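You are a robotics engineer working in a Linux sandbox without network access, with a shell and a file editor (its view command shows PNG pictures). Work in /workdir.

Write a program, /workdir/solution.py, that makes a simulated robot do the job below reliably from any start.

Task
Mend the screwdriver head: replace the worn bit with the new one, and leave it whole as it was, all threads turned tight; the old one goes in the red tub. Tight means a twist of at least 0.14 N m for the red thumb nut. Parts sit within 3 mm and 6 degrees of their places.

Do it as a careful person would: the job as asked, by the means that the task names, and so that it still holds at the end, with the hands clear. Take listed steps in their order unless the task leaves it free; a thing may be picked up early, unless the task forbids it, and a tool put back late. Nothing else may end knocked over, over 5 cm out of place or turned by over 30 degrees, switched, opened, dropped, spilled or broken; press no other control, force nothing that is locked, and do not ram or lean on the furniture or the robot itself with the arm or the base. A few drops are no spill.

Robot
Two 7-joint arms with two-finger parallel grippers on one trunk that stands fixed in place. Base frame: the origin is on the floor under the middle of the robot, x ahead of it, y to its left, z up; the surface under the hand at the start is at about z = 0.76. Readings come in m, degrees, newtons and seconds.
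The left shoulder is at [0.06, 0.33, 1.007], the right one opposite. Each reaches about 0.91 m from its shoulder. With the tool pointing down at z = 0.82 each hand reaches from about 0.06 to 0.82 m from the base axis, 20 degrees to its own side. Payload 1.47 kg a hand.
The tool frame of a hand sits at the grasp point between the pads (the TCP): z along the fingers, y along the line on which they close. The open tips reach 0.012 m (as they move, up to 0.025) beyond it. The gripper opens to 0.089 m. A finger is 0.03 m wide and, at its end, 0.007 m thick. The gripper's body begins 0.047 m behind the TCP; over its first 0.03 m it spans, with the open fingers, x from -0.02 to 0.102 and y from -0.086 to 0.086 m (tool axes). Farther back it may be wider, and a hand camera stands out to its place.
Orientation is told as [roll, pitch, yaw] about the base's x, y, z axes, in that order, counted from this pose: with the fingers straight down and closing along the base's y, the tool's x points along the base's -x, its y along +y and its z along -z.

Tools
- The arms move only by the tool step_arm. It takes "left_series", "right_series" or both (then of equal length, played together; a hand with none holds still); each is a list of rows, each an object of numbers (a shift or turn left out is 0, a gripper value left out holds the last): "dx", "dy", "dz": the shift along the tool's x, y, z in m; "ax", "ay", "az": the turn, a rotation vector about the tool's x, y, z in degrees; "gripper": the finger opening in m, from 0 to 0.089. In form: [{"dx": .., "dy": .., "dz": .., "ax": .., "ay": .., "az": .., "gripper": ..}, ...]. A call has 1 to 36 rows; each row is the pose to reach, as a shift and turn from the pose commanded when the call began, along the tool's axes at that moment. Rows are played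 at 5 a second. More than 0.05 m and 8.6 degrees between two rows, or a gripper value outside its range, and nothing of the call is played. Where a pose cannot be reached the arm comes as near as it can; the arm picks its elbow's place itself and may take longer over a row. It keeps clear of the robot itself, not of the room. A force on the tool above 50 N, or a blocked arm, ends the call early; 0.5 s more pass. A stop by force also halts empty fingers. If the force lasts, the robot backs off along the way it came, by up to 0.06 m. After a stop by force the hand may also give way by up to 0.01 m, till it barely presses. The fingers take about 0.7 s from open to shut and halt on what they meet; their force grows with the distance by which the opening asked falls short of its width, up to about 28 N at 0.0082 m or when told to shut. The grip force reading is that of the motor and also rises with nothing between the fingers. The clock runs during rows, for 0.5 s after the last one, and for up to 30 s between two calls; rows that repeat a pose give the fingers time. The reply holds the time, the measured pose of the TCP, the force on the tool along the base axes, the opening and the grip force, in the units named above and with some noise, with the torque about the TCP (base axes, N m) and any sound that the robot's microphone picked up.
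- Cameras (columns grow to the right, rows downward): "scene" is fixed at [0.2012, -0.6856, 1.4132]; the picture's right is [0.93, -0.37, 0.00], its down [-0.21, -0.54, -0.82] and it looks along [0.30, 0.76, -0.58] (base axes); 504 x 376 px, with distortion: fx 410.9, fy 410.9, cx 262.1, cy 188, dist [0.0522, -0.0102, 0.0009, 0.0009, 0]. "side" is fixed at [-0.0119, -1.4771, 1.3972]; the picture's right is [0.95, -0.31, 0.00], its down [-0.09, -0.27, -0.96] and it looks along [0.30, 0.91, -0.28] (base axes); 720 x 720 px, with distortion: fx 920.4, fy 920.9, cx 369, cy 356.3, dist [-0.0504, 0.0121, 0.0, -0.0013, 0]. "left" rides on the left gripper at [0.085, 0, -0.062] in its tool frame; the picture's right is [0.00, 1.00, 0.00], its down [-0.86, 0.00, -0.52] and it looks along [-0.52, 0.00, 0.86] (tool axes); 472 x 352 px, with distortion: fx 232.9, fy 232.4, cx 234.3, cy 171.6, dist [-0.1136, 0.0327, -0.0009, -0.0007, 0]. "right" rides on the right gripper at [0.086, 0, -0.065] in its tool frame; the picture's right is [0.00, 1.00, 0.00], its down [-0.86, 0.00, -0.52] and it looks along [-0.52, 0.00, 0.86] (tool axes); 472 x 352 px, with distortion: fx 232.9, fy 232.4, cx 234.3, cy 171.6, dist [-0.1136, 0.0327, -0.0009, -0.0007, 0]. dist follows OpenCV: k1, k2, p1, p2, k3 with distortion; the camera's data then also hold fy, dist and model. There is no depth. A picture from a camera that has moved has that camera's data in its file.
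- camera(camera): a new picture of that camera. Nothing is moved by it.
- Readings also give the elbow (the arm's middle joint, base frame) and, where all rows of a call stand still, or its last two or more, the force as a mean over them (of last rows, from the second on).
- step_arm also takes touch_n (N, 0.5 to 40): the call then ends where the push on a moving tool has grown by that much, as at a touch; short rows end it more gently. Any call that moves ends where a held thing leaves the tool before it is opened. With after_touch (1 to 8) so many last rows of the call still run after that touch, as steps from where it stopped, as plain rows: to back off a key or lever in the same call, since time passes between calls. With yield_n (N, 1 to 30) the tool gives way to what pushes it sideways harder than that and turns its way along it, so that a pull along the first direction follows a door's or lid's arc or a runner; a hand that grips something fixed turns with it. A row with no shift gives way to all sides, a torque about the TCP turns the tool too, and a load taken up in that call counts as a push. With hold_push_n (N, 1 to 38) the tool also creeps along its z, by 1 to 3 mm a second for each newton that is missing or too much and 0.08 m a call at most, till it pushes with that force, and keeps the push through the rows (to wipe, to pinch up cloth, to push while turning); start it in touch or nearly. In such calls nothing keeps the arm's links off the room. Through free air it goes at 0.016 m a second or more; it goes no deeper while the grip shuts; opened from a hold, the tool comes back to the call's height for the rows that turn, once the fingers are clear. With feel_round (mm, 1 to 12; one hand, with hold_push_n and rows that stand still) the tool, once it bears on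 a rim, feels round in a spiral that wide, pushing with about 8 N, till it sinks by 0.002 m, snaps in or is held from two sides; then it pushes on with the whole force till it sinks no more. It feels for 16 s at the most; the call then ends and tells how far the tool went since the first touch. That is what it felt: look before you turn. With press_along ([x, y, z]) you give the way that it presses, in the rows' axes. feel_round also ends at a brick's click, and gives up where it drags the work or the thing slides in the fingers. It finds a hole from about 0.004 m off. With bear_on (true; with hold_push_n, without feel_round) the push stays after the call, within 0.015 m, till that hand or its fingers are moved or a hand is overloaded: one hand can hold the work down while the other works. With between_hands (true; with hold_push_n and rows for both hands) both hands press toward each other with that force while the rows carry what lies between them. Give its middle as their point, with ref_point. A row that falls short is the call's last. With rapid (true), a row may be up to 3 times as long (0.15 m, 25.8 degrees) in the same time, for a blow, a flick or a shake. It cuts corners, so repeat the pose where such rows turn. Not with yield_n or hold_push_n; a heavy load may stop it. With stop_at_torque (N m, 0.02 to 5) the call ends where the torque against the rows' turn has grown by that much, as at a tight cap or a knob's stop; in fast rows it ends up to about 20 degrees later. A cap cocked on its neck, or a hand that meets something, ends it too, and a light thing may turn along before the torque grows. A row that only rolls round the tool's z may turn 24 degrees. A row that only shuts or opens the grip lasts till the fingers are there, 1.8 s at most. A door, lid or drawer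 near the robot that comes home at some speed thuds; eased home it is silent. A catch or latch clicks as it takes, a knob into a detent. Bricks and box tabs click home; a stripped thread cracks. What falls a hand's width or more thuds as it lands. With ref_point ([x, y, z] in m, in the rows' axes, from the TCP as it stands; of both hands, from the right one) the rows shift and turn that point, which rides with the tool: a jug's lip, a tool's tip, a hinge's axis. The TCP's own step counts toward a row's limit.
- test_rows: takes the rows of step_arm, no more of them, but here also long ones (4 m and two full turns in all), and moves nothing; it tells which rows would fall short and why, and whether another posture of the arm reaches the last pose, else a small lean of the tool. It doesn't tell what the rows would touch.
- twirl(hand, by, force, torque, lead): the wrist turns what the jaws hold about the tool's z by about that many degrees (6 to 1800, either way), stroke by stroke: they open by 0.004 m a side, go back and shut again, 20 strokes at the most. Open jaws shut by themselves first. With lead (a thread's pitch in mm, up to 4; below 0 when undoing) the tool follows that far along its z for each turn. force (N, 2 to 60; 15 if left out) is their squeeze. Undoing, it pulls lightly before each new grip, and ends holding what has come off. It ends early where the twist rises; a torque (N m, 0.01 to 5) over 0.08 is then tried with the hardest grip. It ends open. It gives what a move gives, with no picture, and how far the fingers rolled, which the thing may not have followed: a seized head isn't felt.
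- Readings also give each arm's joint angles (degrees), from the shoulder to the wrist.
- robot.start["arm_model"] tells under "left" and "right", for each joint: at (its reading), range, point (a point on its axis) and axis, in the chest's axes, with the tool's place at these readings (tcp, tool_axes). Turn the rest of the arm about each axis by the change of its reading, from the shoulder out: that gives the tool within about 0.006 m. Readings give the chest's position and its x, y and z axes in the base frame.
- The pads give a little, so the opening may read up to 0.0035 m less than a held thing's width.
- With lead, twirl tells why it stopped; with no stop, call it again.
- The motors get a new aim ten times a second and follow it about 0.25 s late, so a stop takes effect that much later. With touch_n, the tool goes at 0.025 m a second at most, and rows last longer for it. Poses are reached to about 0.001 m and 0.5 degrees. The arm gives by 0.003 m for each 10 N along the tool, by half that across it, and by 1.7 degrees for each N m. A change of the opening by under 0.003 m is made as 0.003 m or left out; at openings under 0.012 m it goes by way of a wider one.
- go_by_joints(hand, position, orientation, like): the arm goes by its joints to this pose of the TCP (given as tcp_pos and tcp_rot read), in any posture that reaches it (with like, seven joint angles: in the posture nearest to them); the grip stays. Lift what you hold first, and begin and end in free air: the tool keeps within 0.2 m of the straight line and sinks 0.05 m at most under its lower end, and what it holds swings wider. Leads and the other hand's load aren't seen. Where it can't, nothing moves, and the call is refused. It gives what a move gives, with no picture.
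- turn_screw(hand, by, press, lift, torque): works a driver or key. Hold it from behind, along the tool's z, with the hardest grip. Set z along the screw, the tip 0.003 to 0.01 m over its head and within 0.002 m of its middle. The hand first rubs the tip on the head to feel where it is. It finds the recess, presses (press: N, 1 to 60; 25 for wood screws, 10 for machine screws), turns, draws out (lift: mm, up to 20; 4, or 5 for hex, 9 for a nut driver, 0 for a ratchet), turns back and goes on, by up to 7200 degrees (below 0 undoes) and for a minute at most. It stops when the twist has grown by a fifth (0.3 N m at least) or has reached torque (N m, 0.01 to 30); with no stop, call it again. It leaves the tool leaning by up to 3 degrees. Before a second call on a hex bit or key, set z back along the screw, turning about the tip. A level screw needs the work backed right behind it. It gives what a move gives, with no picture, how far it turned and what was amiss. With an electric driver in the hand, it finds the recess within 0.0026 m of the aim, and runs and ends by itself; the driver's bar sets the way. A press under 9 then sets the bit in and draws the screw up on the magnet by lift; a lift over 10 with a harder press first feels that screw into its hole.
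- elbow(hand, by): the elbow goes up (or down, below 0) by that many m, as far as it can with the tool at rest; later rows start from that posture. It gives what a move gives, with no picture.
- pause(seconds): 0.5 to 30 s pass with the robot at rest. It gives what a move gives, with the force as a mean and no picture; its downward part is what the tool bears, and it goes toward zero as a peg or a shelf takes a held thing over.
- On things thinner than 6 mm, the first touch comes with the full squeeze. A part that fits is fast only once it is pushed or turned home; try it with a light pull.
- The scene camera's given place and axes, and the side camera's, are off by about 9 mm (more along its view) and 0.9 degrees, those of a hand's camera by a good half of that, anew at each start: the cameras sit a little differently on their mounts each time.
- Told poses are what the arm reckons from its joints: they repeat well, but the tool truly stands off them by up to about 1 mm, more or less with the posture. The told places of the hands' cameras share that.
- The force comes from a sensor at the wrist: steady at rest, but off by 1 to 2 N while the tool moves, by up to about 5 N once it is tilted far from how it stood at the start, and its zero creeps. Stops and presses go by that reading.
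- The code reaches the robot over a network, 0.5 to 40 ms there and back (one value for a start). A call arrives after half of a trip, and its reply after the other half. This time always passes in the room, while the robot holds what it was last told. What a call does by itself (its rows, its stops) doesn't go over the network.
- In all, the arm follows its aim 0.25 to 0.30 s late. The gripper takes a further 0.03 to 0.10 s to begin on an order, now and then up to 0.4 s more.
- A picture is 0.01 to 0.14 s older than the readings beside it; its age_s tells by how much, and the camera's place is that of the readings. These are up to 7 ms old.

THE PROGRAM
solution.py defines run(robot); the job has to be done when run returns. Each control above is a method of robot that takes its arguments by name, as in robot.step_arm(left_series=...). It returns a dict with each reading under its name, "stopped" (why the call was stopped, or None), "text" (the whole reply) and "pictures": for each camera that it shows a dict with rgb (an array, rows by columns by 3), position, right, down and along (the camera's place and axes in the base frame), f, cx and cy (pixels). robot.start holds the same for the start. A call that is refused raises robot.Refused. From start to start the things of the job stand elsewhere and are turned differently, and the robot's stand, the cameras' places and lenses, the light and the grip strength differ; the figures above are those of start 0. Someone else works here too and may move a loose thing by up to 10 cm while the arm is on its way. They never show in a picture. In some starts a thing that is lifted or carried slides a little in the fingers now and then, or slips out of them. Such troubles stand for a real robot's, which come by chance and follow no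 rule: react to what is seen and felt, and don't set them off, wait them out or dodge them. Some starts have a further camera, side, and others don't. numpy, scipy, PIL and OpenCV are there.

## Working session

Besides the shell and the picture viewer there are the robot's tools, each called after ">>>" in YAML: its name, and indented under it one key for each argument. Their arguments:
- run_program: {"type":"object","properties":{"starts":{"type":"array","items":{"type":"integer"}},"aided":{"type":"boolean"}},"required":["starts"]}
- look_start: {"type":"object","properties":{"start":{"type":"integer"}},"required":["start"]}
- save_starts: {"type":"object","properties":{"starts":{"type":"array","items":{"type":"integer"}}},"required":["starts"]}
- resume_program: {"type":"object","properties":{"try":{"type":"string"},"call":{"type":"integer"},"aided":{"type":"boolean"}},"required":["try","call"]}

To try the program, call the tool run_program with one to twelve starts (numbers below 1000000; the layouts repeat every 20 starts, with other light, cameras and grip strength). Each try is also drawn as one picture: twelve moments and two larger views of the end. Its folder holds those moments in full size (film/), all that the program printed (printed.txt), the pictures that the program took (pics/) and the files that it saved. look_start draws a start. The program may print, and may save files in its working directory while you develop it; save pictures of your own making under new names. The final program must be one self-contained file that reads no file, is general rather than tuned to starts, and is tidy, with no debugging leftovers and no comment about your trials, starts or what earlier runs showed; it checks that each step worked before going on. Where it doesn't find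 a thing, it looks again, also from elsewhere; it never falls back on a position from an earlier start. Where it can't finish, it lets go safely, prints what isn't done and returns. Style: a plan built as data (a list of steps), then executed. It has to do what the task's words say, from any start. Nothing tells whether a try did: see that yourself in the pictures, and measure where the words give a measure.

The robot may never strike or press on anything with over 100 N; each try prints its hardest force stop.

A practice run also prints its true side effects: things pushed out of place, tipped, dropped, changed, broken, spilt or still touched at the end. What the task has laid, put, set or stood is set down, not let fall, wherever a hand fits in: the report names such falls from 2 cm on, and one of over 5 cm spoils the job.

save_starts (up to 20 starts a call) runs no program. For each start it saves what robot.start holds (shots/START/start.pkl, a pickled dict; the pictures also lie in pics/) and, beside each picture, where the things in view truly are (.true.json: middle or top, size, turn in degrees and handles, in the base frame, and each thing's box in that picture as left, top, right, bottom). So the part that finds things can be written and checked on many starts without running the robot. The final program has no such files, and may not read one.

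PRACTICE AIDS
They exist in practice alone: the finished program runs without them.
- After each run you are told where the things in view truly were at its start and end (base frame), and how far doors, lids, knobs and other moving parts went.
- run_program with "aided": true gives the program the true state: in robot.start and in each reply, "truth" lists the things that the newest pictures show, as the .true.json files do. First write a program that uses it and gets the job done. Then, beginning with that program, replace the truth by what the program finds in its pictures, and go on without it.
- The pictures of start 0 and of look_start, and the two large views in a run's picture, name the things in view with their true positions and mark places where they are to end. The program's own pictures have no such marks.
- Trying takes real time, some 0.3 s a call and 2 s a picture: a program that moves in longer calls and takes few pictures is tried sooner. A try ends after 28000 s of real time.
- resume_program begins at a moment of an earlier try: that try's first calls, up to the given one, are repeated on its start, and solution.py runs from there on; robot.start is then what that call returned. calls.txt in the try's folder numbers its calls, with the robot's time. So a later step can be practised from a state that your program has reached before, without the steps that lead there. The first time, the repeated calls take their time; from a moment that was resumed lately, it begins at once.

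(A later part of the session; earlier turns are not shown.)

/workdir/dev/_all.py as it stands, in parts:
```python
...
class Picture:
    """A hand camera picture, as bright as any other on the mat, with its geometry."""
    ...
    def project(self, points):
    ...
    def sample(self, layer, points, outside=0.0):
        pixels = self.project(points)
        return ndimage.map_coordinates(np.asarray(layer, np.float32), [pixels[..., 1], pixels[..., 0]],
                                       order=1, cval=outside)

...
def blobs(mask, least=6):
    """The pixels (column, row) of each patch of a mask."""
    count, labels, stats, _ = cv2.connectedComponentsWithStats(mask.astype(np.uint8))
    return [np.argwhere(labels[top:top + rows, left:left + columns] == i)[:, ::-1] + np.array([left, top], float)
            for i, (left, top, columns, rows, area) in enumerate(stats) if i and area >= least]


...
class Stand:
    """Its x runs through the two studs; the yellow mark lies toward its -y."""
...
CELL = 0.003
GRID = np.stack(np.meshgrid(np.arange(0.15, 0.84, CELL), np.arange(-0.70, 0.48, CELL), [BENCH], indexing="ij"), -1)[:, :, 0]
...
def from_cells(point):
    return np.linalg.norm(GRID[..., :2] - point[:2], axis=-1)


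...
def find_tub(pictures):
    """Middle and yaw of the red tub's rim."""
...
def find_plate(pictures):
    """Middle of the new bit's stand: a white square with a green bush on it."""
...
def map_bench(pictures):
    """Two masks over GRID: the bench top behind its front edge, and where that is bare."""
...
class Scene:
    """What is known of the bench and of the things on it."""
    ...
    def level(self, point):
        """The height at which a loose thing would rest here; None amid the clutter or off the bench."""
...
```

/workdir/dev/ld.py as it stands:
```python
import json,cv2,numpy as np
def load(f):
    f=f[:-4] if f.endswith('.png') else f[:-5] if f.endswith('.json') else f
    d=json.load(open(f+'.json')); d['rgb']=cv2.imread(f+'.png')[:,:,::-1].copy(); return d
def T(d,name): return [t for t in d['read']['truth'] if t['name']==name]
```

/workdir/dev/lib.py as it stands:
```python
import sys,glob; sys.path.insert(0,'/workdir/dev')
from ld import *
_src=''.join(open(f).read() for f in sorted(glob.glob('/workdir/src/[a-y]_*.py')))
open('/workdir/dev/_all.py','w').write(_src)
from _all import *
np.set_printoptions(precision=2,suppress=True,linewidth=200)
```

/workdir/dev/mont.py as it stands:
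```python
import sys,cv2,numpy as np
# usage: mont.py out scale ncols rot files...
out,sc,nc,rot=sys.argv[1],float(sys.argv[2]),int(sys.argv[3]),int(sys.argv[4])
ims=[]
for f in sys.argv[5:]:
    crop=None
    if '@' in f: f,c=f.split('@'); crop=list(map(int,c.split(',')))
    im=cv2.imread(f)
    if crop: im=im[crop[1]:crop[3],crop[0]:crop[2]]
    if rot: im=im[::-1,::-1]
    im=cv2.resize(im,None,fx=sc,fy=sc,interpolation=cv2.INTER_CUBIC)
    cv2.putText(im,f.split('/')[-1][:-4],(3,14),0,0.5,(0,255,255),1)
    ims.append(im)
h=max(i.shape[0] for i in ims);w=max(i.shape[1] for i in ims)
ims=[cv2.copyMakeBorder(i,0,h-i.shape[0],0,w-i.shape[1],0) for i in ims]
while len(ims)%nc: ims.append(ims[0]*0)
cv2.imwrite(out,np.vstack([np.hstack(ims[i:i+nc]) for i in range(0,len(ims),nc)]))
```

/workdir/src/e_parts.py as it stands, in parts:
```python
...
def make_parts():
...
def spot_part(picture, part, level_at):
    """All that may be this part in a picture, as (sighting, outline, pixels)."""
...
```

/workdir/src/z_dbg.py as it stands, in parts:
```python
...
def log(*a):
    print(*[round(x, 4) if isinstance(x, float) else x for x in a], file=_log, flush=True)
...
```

```bash
cd /workdir; cat > dev/lg.sh <<'E'
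#!/bin/bash
# short log: lg.sh run [from] [to]
sed -n "/${2:-== survey}/,/${3:-ZZZZ}/p" /workdir/runs/$1/log.txt | grep -v -E "^  (pull|shift|drawn|press|turned|hold)|pic .*(check|spot|cal)|grip .* nut" | sed -E 's/array//g; s/  +/ /g; s/\[ /[/g; s/ e \[[^]]*\]//; s/ Tz [-0-9.]+//; s/stopped in row [0-9]+: //; s/; the commanded pose is now the measured one//; s/the held thing left the tool//' | awk '/^ pic/{printf "%s ", substr($2,2,5); next}{print}' | cut -c1-${W:-260}
E
chmod +x dev/lg.sh; dev/lg.sh 020_start14 | grep -v -E "grip|slipped"
```

```text
== survey t0 [67.5 -38.9 -26.1 116.5 -16.2 99.1 -136.1]
001_w 002_w 003_w 004_w stand [0.5518 -0.1048] 217.1368 mount [-0.0024 0.0033 0.0009 -0.0001 0.0081 -0.0004]
tub (([0.4829, 0.207 ]), 99.68818092346191) plate [0.4887 -0.3471]
== take_off first nut t36 [78.7 19.5 -63.5 100.8 18.5 71.1 120.7]
 OPENED on first nut 1 11
012_w 013_c 014_c  seen first nut at [0.5558 0.054 ] -> (([0.5576, 0.0564, 0.766 ]), ([0., 0., 1.]), 0.0, 0.87) true [0.558, 0.056, 0.766] 74.0 180
 down first nut -0.1 t172 [0.3934, -0.1297, 0.7869] [-0.1, -0.2, -13.9] F [-0.1, 0.0, -0.3] w 0.0209 TOUCH
== take_off second nut t176 [15.3 -17.1 14.3 130.1 4.3 66.5 -138.8]
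 OPENED on second nut 3 13
018_w 019_c 020_c  seen second nut at [0.532 -0.2195] -> (([0.534 , -0.2188, 0.766 ]), ([0., 0., 1.]), 0.0, 0.88) true None None None
 down second nut -0.3 t302 [0.4266, -0.2059, 0.7869] [0.0, 0.2, 108.7] F [-0.1, -0.2, 0.9] w 0.0211 TOUCH
== take_off yoke t306 [-95.7 32.8 125. 129. -27.8 73.2 114.1]
 OPENED on yoke 2 14
023_w 024_c 025_c  seen yoke at [0.4059 -0.2656] -> None true None None None
026_c  TROUBLE a move was stopped: stopped in row 7 (right hand): the force on the tool passed its limit at 58 N (the readings are from after the stop) t352 [0.5176, -0.6675, 0.9158] [5.3, 4.2, -120.2] F [-1.3, -1.8, -0.2] w 0.0888 stops so far: 1, the hardest
== take_off barrel t361 [15.2 -28.8 -0.8 125.5 -0.5 83.4 -96.3]
 OPENED on barrel 6 13
028_w 029_c 030_c  seen barrel at [0.3184 -0.056 ] -> (([0.3194, -0.0579, 0.785 ]), ([0., 0., 1.]), 0.0, 0.9) true None None None
 down barrel -0.3 t413 [0.3336, -0.0609, 0.8019] [0.0, -0.2, 14.6] F [-0.1, 0.1, 0.4] w 0.0256 stops so far: 1, the hardest at 58 N TOUCH
== take_off spring t417 [26.3 -18.3 16.4 131. 5.5 66.5 -154.8]
 OPENED on spring 4 13
033_w 034_c 035_c  seen spring at [0.3767 -0.1788] -> (([0.377 , -0.1798, 0.7695]), ([0., 0., 1.]), 0.0, 0.91) true None None None
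 down spring 0.1 t476 [0.3508, -0.192, 0.7878] [0.0, 0.0, -65.1] F [-0.3, 0.0, 0.3] w 0.0136 stops so far: 1, the hardest at 58 N TOUCH
== take_off collar t480 [8.7 -31.3 14. 141.1 7.8 69.5 -96.9]
 OPENED on collar 3 13
038_w 039_c 040_c  seen collar at [0.3935 -0.2733] -> None true None None None
041_w 042_c 043_c  seen collar at [0.4395 -0.2213] -> None true None None None
044_w 045_c 046_c  seen collar at [0.3318 -0.0444] -> None true None None None
047_w  seen collar at [0.8253 -0.565 ] -> [] true None None None
048_w 049_c 050_c  seen collar at [0.6239 -0.2385] -> None true None None None
051_c 052_c  seen collar at [0.3052 -0.0442] -> None true None None None
053_w 054_w 055_w 056_w 057_c 058_c  seen collar at [0.3034 -0.0721] -> None true None None None
059_w 060_w 061_w 062_w 063_w 064_w 065_w 066_w 067_w  TROUBLE a move was stopped: stopped in row 7 (right hand): the force on the tool passed its limit at 80 N (the readings are from after the stop) t615 [0.626, -0.5703, 0.9891] [0.3, 3.4, 127.6] F [-1.7, 1.8
== scrap worn bit t616 [-32.5 26.9 13.7 78.7 -8.3 72.6 33.4]
 OPENED on worn bit 3 15
069_w 070_c 071_c  seen worn bit at [0.5359 -0.0253] -> None true None None None
072_w 073_w 074_w 075_w 076_w 077_c 078_c  seen worn bit at [0.5323 -0.0062] -> None true None None None
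079_c 080_c  seen worn bit at [0.4879 -0.3521] -> (([0.4894, -0.3476, 0.794 ]), ([0., 0., 1.]), 0.0, 0.6) true None None None
081_w  in tub -0.9 t712 [0.4868, 0.1946, 0.7902] [0.3, 54.8, -74.5] F [-0.9, 1.0, 0.6] w 0.0048 stops so far: 2, the hardest at 80 N TOUCH
082_w == fit new bit t716 [18.2 29. 23.1 81.4 21. 64.1 -82. ]
083_c 084_c  seen new bit at [0.4889 -0.3471] -> (([0.4889, -0.3471, 0.8 ]), ([0., 0., 1.]), 0.0, 0.0) true None None None
 TROUBLE the fingers did not close on the new bit t735 [0.4889, -0.3472, 0.8159] [-0.2, 0.0, -120.0] F [-0.1, 0.4, 0.5] w 0.0 stops so far: 2, the hardest at 80 N
085_w 086_w 087_w 088_w 089_w 090_c 091_c  seen new bit at [0.5324 -0.0068] -> None true None None None
092_w 093_w 094_w 095_c 096_c  seen new bit at [0.5352 -0.0234] -> None true None None None
097_w 098_w 099_w 100_w 101_w 102_w 103_w 104_w 105_w 106_w 107_w 108_w 109_w 110_w 111_c 112_c  seen new bit at [0.5186 -0.0688] -> None true None None None
 TROUBLE the new bit is nowhere to be seen t824 [0.5188, -0.069, 0.9601] [0.1, 0.0, -134.9] F [-0.3, 0.2, 0.3] w 0.0883 stops so far: 2, the hardest at 80 N
113_w 114_c 115_c  seen new bit at [0.533 -0.0086] -> None true None None None
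116_w 117_w 118_w 119_w 120_w 121_w 122_w 123_c 124_c  seen new bit at [0.5352 -0.0295] -> None true None None None
125_w 126_w 127_w 128_w 129_w 130_w 131_w 132_w 133_w 134_w 135_w 136_w 137_c 138_c  seen new bit at [0.5175 -0.0697] -> None true None None None
139_w 140_w  TROUBLE the new bit is nowhere to be seen t918 [0.3488, -0.4417, 0.9999] [-0.5, 31.1, 84.2] F [0.2, 0.1, -0.4] w 0.0883 stops so far: 2, the hardest at 80 N
```

```bash
cd /workdir; W=200 dev/lg.sh 020_start13 | grep -v -E "grip|slipped|^tub" | sed 's/true None None None//; s/stops so far.*N//' | awk '/== fit new/{exit}{print}'; echo;  W=200 dev/lg.sh 020_start16 | grep -v -E "slipped|^tub" | sed 's/true None None None//; s/stops so far.*N//; s/\([0-9]*_w \)\{4,\}/…w /'
```

```text
== survey t0 [67.1 -39.2 -24.6 109.2 -15.9 106.8 -137.1]
001_w 002_w 003_w 004_w stand [0.4205 -0.1462] 234.1276 mount [0.003 0.0031 0.0049 0.0041 -0.0001 -0.0104]
== take_off first nut t34 [13.4 -16.2 10.7 129.9 3.1 66.3 130.3]
 OPENED on first nut 2 11
012_w 013_c 014_c  seen first nut at [0.4763 -0.2358] -> (([0.4766, -0.2354, 0.766 ]), ([0., 0., 1.]), 0.0, 0.87) true [0.476, -0.235, 0.766] -120.0 0
 down first nut 0.2 t165 [0.5217, -0.2717, 0.7874] [0.1, 0.2, 172.3] F [-0.1, 0.4, 0.2] w 0.022 TOUCH
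== take_off second nut t169 [-22.7 -1.8 29.5 115.1 0.9 66.5 14.2]
 OPENED on second nut 2 11
017_w 018_c 019_c  seen second nut at [0.5146 -0.1001] -> (([0.5146, -0.0998, 0.766 ]), ([0., 0., 1.]), 0.0, 0.89) true [0.514, -0.099, 0.766] 80.0 180
 down second nut -0.6 t288 [0.5007, -0.0072, 0.7861] [0.0, -0.1, -129.0] F [-0.3, 0.3, 0.5] w 0.0208 TOUCH
== take_off yoke t292 [15.6 15. 23.6 95.5 -6.3 70.8 -10.5]
 OPENED on yoke 1 13
022_w 023_c 024_c  seen yoke at [0.4995 -0.2543] -> None 
025_w 026_w 027_w 028_w 029_w 030_c 031_c  seen yoke at [0.486 -0.2437] -> None 
032_w 033_c 034_c  seen yoke at [0.4841 -0.2704] -> None 
 seen yoke at [0.8217 0.0415] -> [] 
035_w 036_c 037_c  seen yoke at [0.4175 -0.2175] -> None 
038_c 039_c  seen yoke at [0.4544 -0.1675] -> None 
040_w 041_w 042_w 043_w 044_w 045_c 046_c  seen yoke at [0.4361 -0.0887] -> None 
047_w 048_c 049_c  seen yoke at [0.4151 -0.087 ] -> None 
050_w 051_w 052_w 053_w 054_w 055_c 056_c  seen yoke at [0.5027 -0.2878] -> None 
057_w 058_w 059_w  TROUBLE the yoke is nowhere to be seen t444 [0.4569, 0.2381, 0.9999] [0.0, 30.9, -158.8] F [-0.1, 0.3, 0.0] w 0.0888
060_w 061_c 062_c  seen yoke at [0.4889 -0.2585] -> None 
063_c 064_c  seen yoke at [0.4224 -0.0805] -> None 
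065_w 066_w 067_w 068_w 069_w 070_w 071_w 072_w 073_c 074_c  seen yoke at [0.4175 -0.2169] -> None 
075_c 076_c  seen yoke at [0.4547 -0.1666] -> None 
077_w 078_w 079_w 080_w 081_w 082_c 083_c  seen yoke at [0.4867 -0.275 ] -> None 
084_w 085_w 086_w 087_c 088_c  seen yoke at [0.4225 -0.2478] -> None 
089_w 090_w 091_w 092_c 093_c  seen yoke at [0.5022 -0.2877] -> None 
094_w 095_w  TROUBLE the yoke is nowhere to be seen t571 [0.251, 0.2622, 1.0] [-0.2, 30.9, -174.9] F [-0.3, 0.5, 0.2] w 0.0888
== take_off barrel t574 [47.8 32.3 55.5 69.5 -56.9 92.6 92.6]
 OPENED on barrel 4 12
097_w 098_c 099_c  seen barrel at [0.3774 -0.3109] -> (([0.3771, -0.3123, 0.785 ]), ([0., 0., 1.]), 0.0, 0.89) 
 down barrel -0.1 t629 [0.3789, -0.3166, 0.8015] [0.1, 0.0, -27.3] F [-0.1, 0.0, 1.1] w 0.0256 TOUCH
== take_off spring t633 [44.4 -38.5 -34.1 140.8 -21.3 73.4 -130. ]
 OPENED on spring 3 11
102_w 103_c 104_c  seen spring at [0.5658 -0.1815] -> (([0.565 , -0.1803, 0.767 ]), ([-0.78, 0.62, 0. ]), 0.0, 0.78) 
 fallen 1.9 t685 [0.5759, -0.1884, 0.7889] [0.0, -28.1, 141.6] F [-0.6, 0.1, 0.8] w 0.0292 TOUCH
 down spring 18.8 t698 [0.5574, -0.2079, 0.8019] [-0.3, 61.6, -135.3] F [-0.6, 0.4, 0.5] w 0.014 TOUCH
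106_c 107_c  seen spring at [0.5729 -0.1924] -> (([0.5881, -0.2028, 0.767 ]), ([-0.84, 0.54, 0. ]), 0.0, 0.74) 
 TROUBLE there is no room to take the spring t710 [0.5731, -0.1918, 0.8495] [0.1, 0.0, -44.8] F [-0.3, 0.0, 0.1] w 0.0888
== take_off collar t715 [-12.6 12.5 30.6 99.6 -6.7 69.6 -115.3]
 OPENED on collar 1 12
109_w 110_c 111_c  seen collar at [0.3964 -0.0965] -> (([0.3948, -0.0956, 0.787 ]), ([0., 0., 1.]), 0.0, 0.84) 
 down collar -0.6 t767 [0.3515, -0.0018, 0.7864] [0.0, -0.3, 18.3] F [-0.2, 0.0, 0.5] w 0.0188 TOUCH
== scrap worn bit t771 [48.5 -6.5 0.1 120.2 -0.3 66.5 -149.5]
115_w stand [0.4181 -0.1472] 234.3556 mount [0.003 0.0031 0.0049 0.0041 -0.0001 -0.0103]
 OPENED on worn bit 0 26
122_w 123_w 124_w 125_w 126_w 127_w 128_w 129_w 130_c 131_c  seen worn bit at [0.4801 -0.4419] -> (([0.4811, -0.4399, 0.794 ]), ([0., 0., 1.]), 0.0, 0.56) 
132_w  in tub 2.3 t871 [0.4416, 0.1045, 0.7955] [-0.1, 45.0, -90.4] F [-0.6, 0.0, 0.3] w 0.0064 TOUCH

== survey t0 [82.3 -45.3 -41.4 114.3 -28.7 101.2 -135.7]
…w stand [0.569 -0.1608] 234.2974 mount [0.0001 -0.0032 -0.0039 -0.0056 0.0009 0.003 ]
== take_off first nut t38 [25.8 9.2 -10. 102.6 1.9 68.5 131.9]
 OPENED on first nut 0 12
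…w  seen first nut at [0.589 0.2449] -> [] true [0.592, -0.129, 0.891] -126.0 0
…w  TROUBLE the first nut is nowhere to be seen t191 [0.3485, -0.441, 1.0008] [-0.2, 30.9, 84.3] F [0.1, 0.2, -0.1] w 0
…w  seen first nut at [0.5883 0.2434] -> [] true [0.592, -0.129, 0.891] -126.0 0
…w  TROUBLE the first nut is nowhere to be seen t247 [0.3488, -0.4416, 1.0002] [0.3, 30.7, 84.5
== take_off second nut t250 [-40.2 -42.5 28.7 132.7 -11.4 79.5 80.1]
 OPENED on second nut 0 11
057_w 058_c 059_c  seen second nut at [0.3393 -0.0916] -> None true [0.34, -0.092, 0.77] -155.0 90
…w  seen second nut at [0.5891 0.2438] -> [] true [0.34, -0.092, 0.77] -155.0 90
…w  TROUBLE the second nut is nowhere to be seen t422 [0.3483, -0.4412, 0.9996] [-0.2, 31.0, 84.3] F [0.4, 0.2, 0.0] w 
081_w 082_w 083_w 084_c 085_c  seen second nut at [0.3391 -0.0921] -> None true [0.34, -0.092, 0.77] -155.0 90
086_w  seen second nut at [0.5887 0.2445] -> [] true [0.34, -0.092, 0.77] -155.0 90
…w  TROUBLE the second nut is nowhere to be seen t485 [0.3483, -0.4413, 0.9995] [-0.2, 31.1, 84
== take_off yoke t488 [-115.6 48.4 144. 126.3 -51. 114.8 124.7]
 grip yoke t506 [0.569, -0.1609, 0.9124] [0.1, -0.1, 144.3] F [0.4, 0.1, 0.0] w 0.016
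 OPENED on yoke 3 13
106_w 107_c 108_c  seen yoke at [0.4673 -0.0555] -> (([0.4906, -0.066 , 0.784 ]), ([0., 0., 1.]), -115.6, 1.0) true [0.483, -0.063, 0.784] -116.0 0
 grip yoke t538 [0.4905, -0.0658, 0.8004] [0.0, -0.2, -25.5] F [0.1, -0.2, 0.0] w 0.016
 down yoke -0.0 t547 [0.4378, -0.0066, 0.8004] [0.0, 0.0, -19.5] F [0.3, -0.3, 0.1] w 0.016 TOUCH
== take_off barrel t551 [41.5 4.2 -1. 108.1 0.1 67.6 -120. ]
 grip barrel t563 [0.5696, -0.1604, 0.8643] [-0.2, -0.1, -125.7] F [0.4, 0.2, 0.1] w 0.0248
 OPENED on barrel 0 12
…w 115_c 116_c  seen barrel at [0.5753 -0.1574] -> None true [0.569, -0.161, 0.848] -124.0 0
117_w 118_w 119_w 120_c 121_c  seen barrel at [0.5736 -0.2052] -> None true [0.569, -0.161, 0.848] -124.0 0
…w 127_c 128_c  seen barrel at [0.6217 -0.1596] -> None true [0.569, -0.161, 0.848] -124.0 0
129_w 130_w 131_w 132_c 133_c  seen barrel at [0.5856 -0.175 ] -> None true [0.569, -0.161, 0.848] -124.0 0
…w  TROUBLE the barrel is nowhere to be seen t666 [0.4578, 0.2379, 1.0006] [0.1, 31.0, -158.6] F [0.3, 0.3, -0.1] w 0.0888
 felt top 1.1 t680 [0.5696, -0.1603, 0.8991] [-0.3, 0.1, -125.6] F [0.2, 0.4, 0.3] w 0.0164 TOUCH
 grip barrel t690 [0.5693, -0.1605, 0.8656] [0.0, -0.1, -125.6] F [0.2, 0.1, 0.3] w 0.0248
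 down barrel 1.0 t704 [0.397, -0.1861, 0.8025] [-0.2, 0.0, -127.1] F [0.0, 0.0, 0.4] w 0.0248 TOUCH
== take_off spring t708 [30.2 -21.3 -6.4 134.2 -2.4 67. -27.7]
 grip spring t717 [0.5691, -0.161, 0.878] [0.1, 0.0, -125.6] F [0.3, 0.4, 0.2] w 0.0132
 OPENED on spring 2 11
145_w 146_c 147_c  seen spring at [0.4821 -0.2252] -> (([0.4818, -0.2254, 0.7695]), ([0., 0., 1.]), 0.0, 0.91) true [0.481, -0.226, 0.769] -148.0 0
 grip spring t753 [0.4811, -0.2254, 0.7876] [-0.1, 0.0, -104.9] F [0.2, 0.1, -0.1] w 0.0136
 down spring -0.3 t763 [0.4409, -0.2557, 0.7873] [0.2, 0.0, -109.2] F [0.3, 0.3, -0.2] w 0.0136 TOUCH
== take_off collar t767 [24.8 -16.9 -12.6 129.9 -3.8 66.7 -56.5]
 grip collar t779 [0.5691, -0.1604, 0.8565] [0.0, 0.0, -125.6] F [0.0, 0.2, -0.1] w 0.0181
 OPENED on collar 4 12
150_w 151_c 152_c  seen collar at [0.3901 -0.1128] -> (([0.389 , -0.1127, 0.771 ]), ([0., 0., 1.]), 0.0, 0.95) true [0.389, -0.113, 0.771] -113.0 0
 grip collar t809 [0.3887, -0.1121, 0.7875] [-0.2, 0.0, -60.1] F [0.3, 0.5, 0.1] w 0.0188
 down collar -0.3 t819 [0.3776, -0.1084, 0.7872] [0.1, 0.0, -55.0] F [0.2, 0.1, 0.2] w 0.0188 TOUCH
== scrap worn bit t823 [32.1 -16.8 2.5 130.3 0.8 66.2 -90.9]
 grip worn bit t835 [0.5757, -0.1648, 0.884] [-0.2, -25.2, 150.1] F [0.0, -0.3, -0.1] w 0.0041
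 OPENED on worn bit 16 26
155_w 156_c 157_c  seen worn bit at [0.5841 0.0532] -> (([0.5844, 0.053 , 0.7632]), ([0.22, -0.97, 0. ]), 0.0, 0.74) true [0.585, 0.051, 0.763] 14.0 92
 fallen 3.3 t871 [0.5856, 0.0499, 0.7903] [0.1, -27.9, 102.9] F [-0.3, -0.1, 0.8] w 0.0196 TOUCH
 grip worn bit t872 [0.5855, 0.0499, 0.7902] [0.1, -27.9, 102.9] F [0.2, 0.4, 0.0] w 0.0041
158_w  TROUBLE the tub cannot be reached t881 [0.5735, 0.098, 0.9999] [0.0, 31.3, -73.6] F [0.3, 0.3, 0.0] w 0.0041
== fit new bit t890 [-16.7 -20.4 3.5 115.5 1.3 84.8 -91.2]
159_c 160_c  seen new bit at [0.5464 -0.3327] -> (([0.5464, -0.3327, 0.8 ]), ([0., 0., 1.]), 0.0, 0.0) true [0.546, -0.334, 0.8] -105.0 0
 grip new bit t908 [0.5469, -0.3328, 0.8154] [0.1, 0.0, -120.0] F [0.2, 0.4, -0.3] w 0.0041
 grip new bit t911 [0.5469, -0.3332, 0.8158] [0.0, -0.2, -29.9] F [0.1, 0.6, -0.2] w 0.0041
 OPENED on new bit 2 12
 felt top -3.9 t932 [0.569, -0.1601, 0.9141] [0.2, 0.1, -125.5] F [0.1, 0.4, -0.1] w 0.0
162_w 163_c 164_c  seen new bit at [0.4431 -0.3279] -> (([0.4444, -0.3237, 0.7632]), ([0.17, 0.98, 0. ]), 0.0, 0.78) true [0.529, -0.213, 0.779] 41.0 92
 fallen 2.8 t952 [0.4447, -0.3211, 0.7898] [-0.1, -28.0, -100.0] F [0.0, 0.4, 0.3] w 0.0196 TOUCH
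 grip new bit t953 [0.4447, -0.3211, 0.7898] [-0.1, -28.0, -100.0] F [0.1, 0.4, -0.3] w 0.0041
 sunk new bit -0.1 t970 [0.5462, -0.1475, 0.8616] [0.0, 61.9, 150.4] F [0.0, 0.0, 0.2] w 0.0041 TOUCH
 felt top 0.0 t980 [0.5698, -0.1604, 0.918] [0.0, 0.1, -125.7] F [0.2, 0.2, 0.7] w 0.0 TOUCH
```

View /workdir/runs/020_start14/film.png

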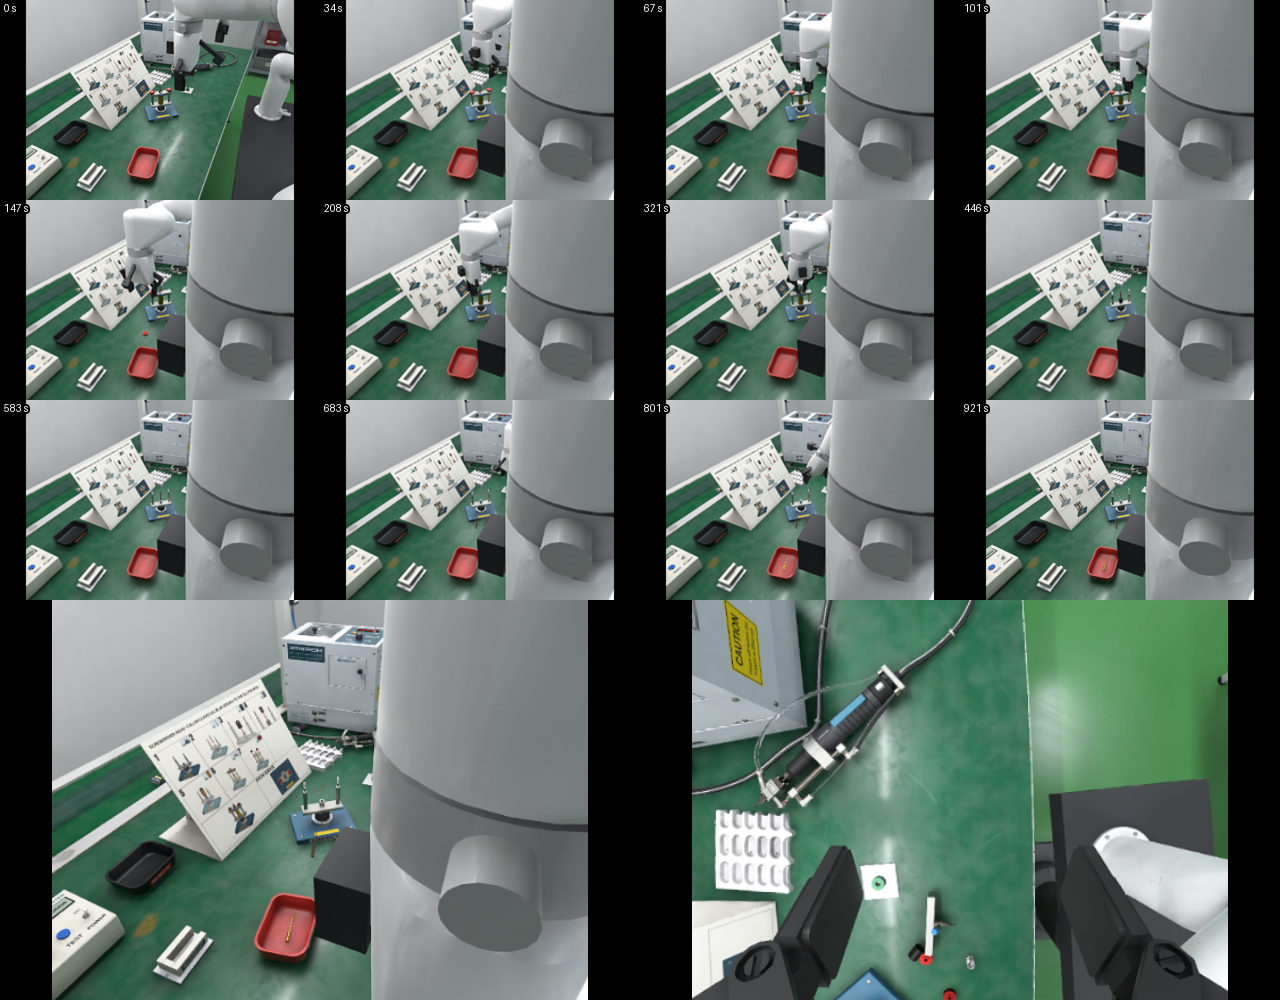

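```bash
cd /workdir; R=runs/020_start; python3 dev/mont.py m.png 1 3 0 ${R}16/p012_wide.png ${R}16/p058_close.png ${R}16/p059_close.png ${R}14/p039_close.png ${R}14/p070_close.png ${R}14/p071_close.png ${R}13/p023_close.png ${R}13/p024_close.png ${R}13/p122_wide.png ${R}13/p103_close.png ${R}13/p105_spot.png ${R}13/p106_close.png;  W=220 dev/lg.sh 020_start15 | grep -v -E "grip|slipped|^tub" | sed 's/true None None None//; s/stops so far.*N//; s/\([0-9]*_w \)\{3,\}/…w /' | awk '/== fit new/{exit}{print}' | grep -v -E "\-> (None|\[\]) *$"
```

```text
== survey t0 [-76.5 -25. 45.5 111.4 17.6 86.9 145.2]
…w stand [0.4312 -0.2194] 255.4817 mount [0.0003 0.0027 -0.0052 0.0006 -0.0133 0.0089]
== take_off first nut t40 [21.6 -18.3 -6.6 132. -2.3 66.2 134.8]
 OPENED on first nut 6 13
012_w 013_c 014_c  seen first nut at [0.4698 -0.11 ] -> (([0.4696, -0.1101, 0.7708]), ([-0.32, 0.95, 0. ]), 0.0, 0.81) true [0.47, -0.108, 0.77] 8.0 90
 fallen 1.2 t158 [0.464, -0.0938, 0.7882] [0.1, -28.0, -71.4] F [-0.3, -0.3, 1.2] w 0.0376 TOUCH
 down first nut 1.2 t173 [0.4412, -0.0571, 0.7851] [0.3, 61.7, 169.1] F [-0.5, -0.1, 1.1] w 0.0216 TOUCH
016_c 017_c  seen first nut at [0.4592 -0.0607] -> (([0.4603, -0.0603, 0.766 ]), ([0., 0., 1.]), 0.0, 0.86) true [0.46, -0.06, 0.766] -34.0 180
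 down first nut -0.1 t210 [0.3597, -0.3631, 0.7866] [0.2, -0.1, -36.7] F [-2.4, 0.2, 5.4] w 0.0212 TOUCH
== take_off second nut t214 [-17.9 -35.4 9.6 144.2 5.9 70.7 -155.4]
 OPENED on second nut 5 12
022_w 023_c 024_c  seen second nut at [0.3468 -0.0104] -> (([0.3471, -0.01 , 0.766 ]), ([0., 0., 1.]), 0.0, 0.83) 
 down second nut -0.3 t355 [0.3211, -0.4326, 0.787] [0.2, 0.0, -81.5] F [0.0, -0.2, 0.3] w 0.022 TOUCH
== take_off yoke t359 [-37.5 -40.7 12.8 147. 8.8 73. -128.8]
 OPENED on yoke 2 18
…w 031_c 032_c  seen yoke at [0.5302 -0.3455] -> (([0.5573, -0.3449, 0.784 ]), ([0., 0., 1.]), -91.8, 1.0) 
 down yoke -0.2 t427 [0.3899, -0.6099, 0.8003] [0.0, -0.2, 79.7] F [-0.4, 0.0, 0.9] w 0.016 TOUCH
== take_off barrel t431 [27.8 -17.8 -61.9 121.1 -16.7 68.3 73.6]
 OPENED on barrel 8 16
035_w 036_c 037_c  seen barrel at [0.329 -0.4936] -> (([0.3293, -0.4933, 0.7728]), ([1. , 0.05, 0. ]), 0.0, 0.92) 
 TROUBLE there is no room to take the barrel t471 [0.3292, -0.4938, 0.85] [0.1, 0.0, -60.1] F [0.1, 0.2, 0.4] w 0.0888
== take_off spring t479 [14.9 -28.8 -0.5 125.4 -0.5 83.2 -119.7]
 OPENED on spring 0 15
 TROUBLE the spring is nowhere to be seen t739 [0.3043, -0.2432, 0.8496] [0.1, 0.1, -45.1] F [0.1, -0.3, 0.2] w 0.0888
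148_c  TROUBLE the arm fell short of its aim t972 [0.2166, -0.3162, 0.9604] [0.0, -0.3, -88.9] F [0.3, 0.1, 0.5] w 0.0888 right hand out of reach, approached as far as the arm can: row 5 (row 5: the arm would meet the ro
== take_off collar t976 [-138.3 65.9 166.1 137.5 -13.1 107.2 -59. ]
 OPENED on collar 2 15
181_w  TROUBLE the collar is nowhere to be seen t1110 [0.5284, -0.443, 1.0013] [0.0, 31.0, 97.4] F [0.5, 0.4, 0.4] w 0.0884
 TROUBLE a move was stopped: stopped in row 15 (right hand): the force on the tool passed its limit at 60 N (the readings are from after the stop) t1115 [0.5795, -0.6073, 0.9996] [0.2, 30.6, -161.1] F [-0.7, 1.8, 1.5] w 
== scrap worn bit t1118 [13.6 12.3 -56.9 93.8 39.9 67.8 -71.8]
 OPENED on worn bit 1 16
…w 193_c 194_c  seen worn bit at [0.4386 -0.4634] -> (([0.4405, -0.4617, 0.794 ]), ([0., 0., 1.]), 0.0, 0.57) 
195_w  in tub 3.0 t1200 [0.4199, 0.0916, 0.7971] [-0.1, 44.8, -90.2] F [0.6, 0.7, 1.0] w 0.004  TOUCH
```

View /workdir/m.png

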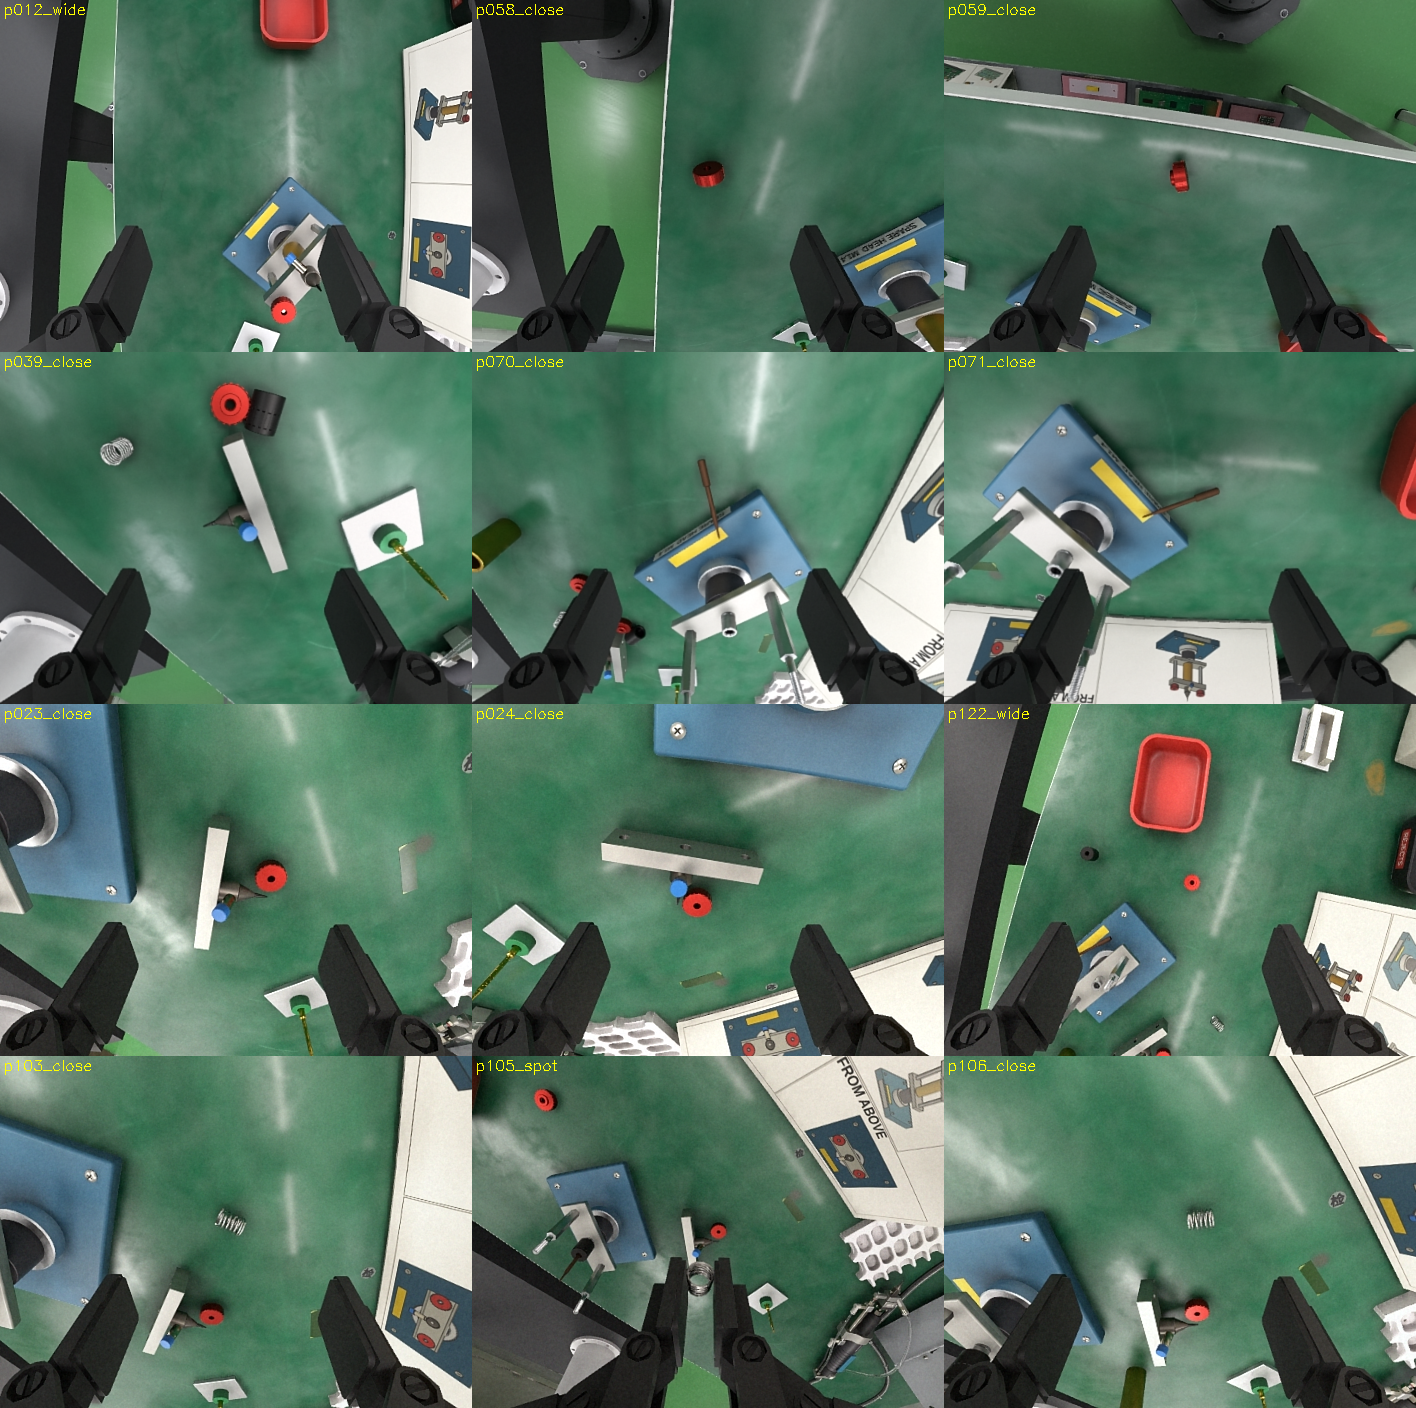

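```bash
cd /workdir; cat >> dev/lib.py <<'E'
def pic(f):
    d=load(f); return Picture(d,np.array(d['mount']))
def scene_of(run):
    fs=sorted(glob.glob(run+'/p*.png')); d=load(fs[10]); m=np.array(d['mount']); st=Stand(np.array(d['stand'][:2]),d['stand'][2])
    ps=[Picture(load(f),m) for f in fs[:4]]; parts=make_parts()
    return Scene(ps,st,find_tub(ps),find_plate(ps),list(parts.values())),parts,ps
E
cat > dev/t13.py <<'E'
from lib import *
ims=[]
for r in ['014_start0','019_start2','014_start3','019_start5','019_start9','019_start12','020_start14','020_start15']:
    sc,parts,ps=scene_of('/workdir/runs/'+r)
    top,bare=map_bench(ps)
    W=np.array([p.sample(np.ones(p.shape),GRID)*(p.sample(p.g,GRID)>45)/(0.01+from_cells(p.place)**4) +1e-9 for p in ps])
    rgb=np.stack([np.take_along_axis(np.array([p.sample(p.rgb[...,c],GRID) for p in ps]),W.argmax(0)[None],0)[0] for c in (2,1,0)],-1).clip(0,255).astype(np.uint8)
    im=rgb.copy()
    for x,y,z in sc.clutter:
        i,j=np.round((np.array([x,y])-GRID[0,0,:2])/CELL).astype(int); im[i,j]=(0,0,255) if z>1.1 else (255,0,255) if z>0.9 else (0,255,255)
    cv2.putText(im:=np.ascontiguousarray(im[::-1,::-1]),r,(3,225),0,0.5,(255,255,255)); ims.append(im)
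cv2.imwrite('/workdir/m.png',cv2.resize(np.vstack([np.hstack(ims[i:i+2]) for i in range(0,8,2)]),None,fx=1.6,fy=1.6))
E
cd dev; python3 t13.py; python3 - <<'E'
from lib import *
run='/workdir/runs/020_start16'; sc,parts,_=scene_of(run); nut=parts['first nut']; P=np.array([0.53,-0.103,0.772])
print(sc.level(P))
for f in sorted(glob.glob(run+'/p*wide.png'))[4:26]:
    p=pic(f); u=p.project(P); print(f[-13:-9],u.round(),int(p.sample(p.red,P[None])[0]),[(s.middle.round(3)[:2],round(s.fit,2)) for s,_,_ in spot_part(p,nut,sc.level)],end=' | ')
print()
for n in (58,59):
    p=pic(run+'/p0%d_close.png'%n); print([(s.middle.round(3),s.axis,round(s.fit,2)) for s,_,_ in spot_part(p,nut,sc.level)], sc.level(np.array([0.34,-0.092,0.77])),[len(b) for b in blobs(p.red)])
E
```

```text
0.76
p012 [261. 197.] 0 [] | p013 [208. 253.] 0 [] | p014 [225. 122.] 0 [] | p015 [301. 298.] 0 [] | p016 [364. 134.] 0 [] | p017 [264. 376.] 0 [] | p018 [153.  14.] 0 [] | p019 [197. 403.] 0 [(array([0.59, 0.24]), 0.68)] | p020 [266. -49.] 0 [] | p021 [ 12. -17.] 0 [] | p022 [ 33. -84.] 0 [] | p023 [270.  87.] 0 [] | p024 [346. 104.] 0 [] | p025 [222. 156.] 0 [] | p026 [335.   6.] 0 [] | p027 [165.  32.] 0 [] | p028 [451. 233.] 0 [] | p029 [164. 275.] 0 [] | p030 [479.  41.] 0 [] | p031 [ 53. 208.] 0 [] | p032 [206. 410.] 0 [] | p033 [143. 417.] 0 [] | 
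[(array([ 0.34, -0.1 ,  0.77]), array([0., 0., 1.]), 0.62)] 0.76 [10, 340]
[(array([ 0.34, -0.09,  0.77]), array([-0.34,  0.94,  0.  ]), 0.85), (array([0.6 , 0.16, 0.77]), array([0.41, 0.91, 0.  ]), 0.63)] 0.76 [50, 34, 418, 233, 298]
```

View /workdir/m.png

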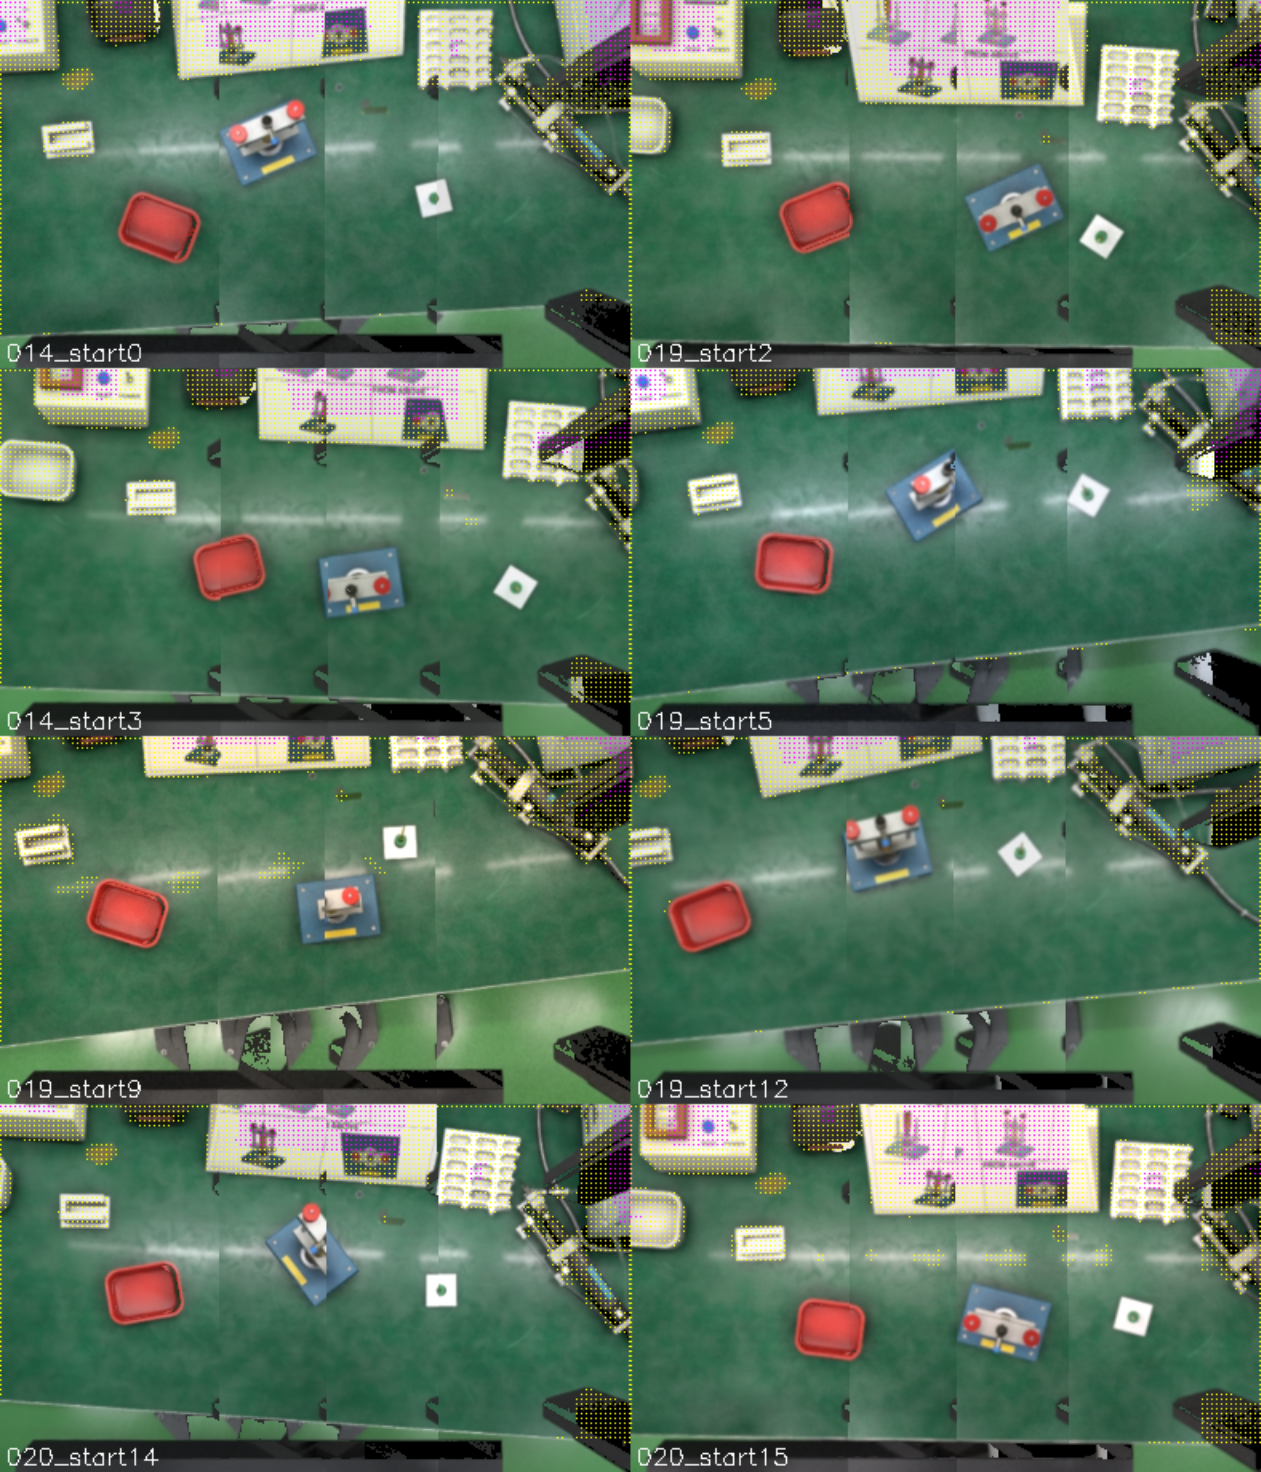

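```bash
cd /workdir; R=runs/020_start; ls ${R}15 | grep -E "p0(3[89]|4[0-9]).*png" | tr '\n' ' '; python3 dev/mont.py m.png 1 3 0 ${R}16/p014_wide.png ${R}16/p025_wide.png ${R}16/p105_check.png ${R}15/p039_wide.png ${R}15/p040_*.png ${R}15/p041_*.png; python3 - <<'E'
import json
for f in ('16/p014_wide','16/p025_wide','16/p105_check'):
    d=json.load(open('/workdir/runs/020_start'+f+'.json')); print([(t['centre'],t.get('tilt')) for t in d['read']['truth'] if 'nut' in t['name']])
E
```

```text
p038_check.png p039_wide.png p040_wide.png p041_close.png p042_close.png p043_close.png p044_close.png p045_wide.png p046_wide.png p047_wide.png p048_wide.png p049_wide.png [([0.592, -0.129, 0.891], 0), ([0.546, -0.194, 0.896], 0)]
[([0.592, -0.129, 0.891], 0), ([0.546, -0.194, 0.896], 0)]
[([0.34, -0.092, 0.77], 90), ([0.546, -0.194, 0.896], 0)]
```

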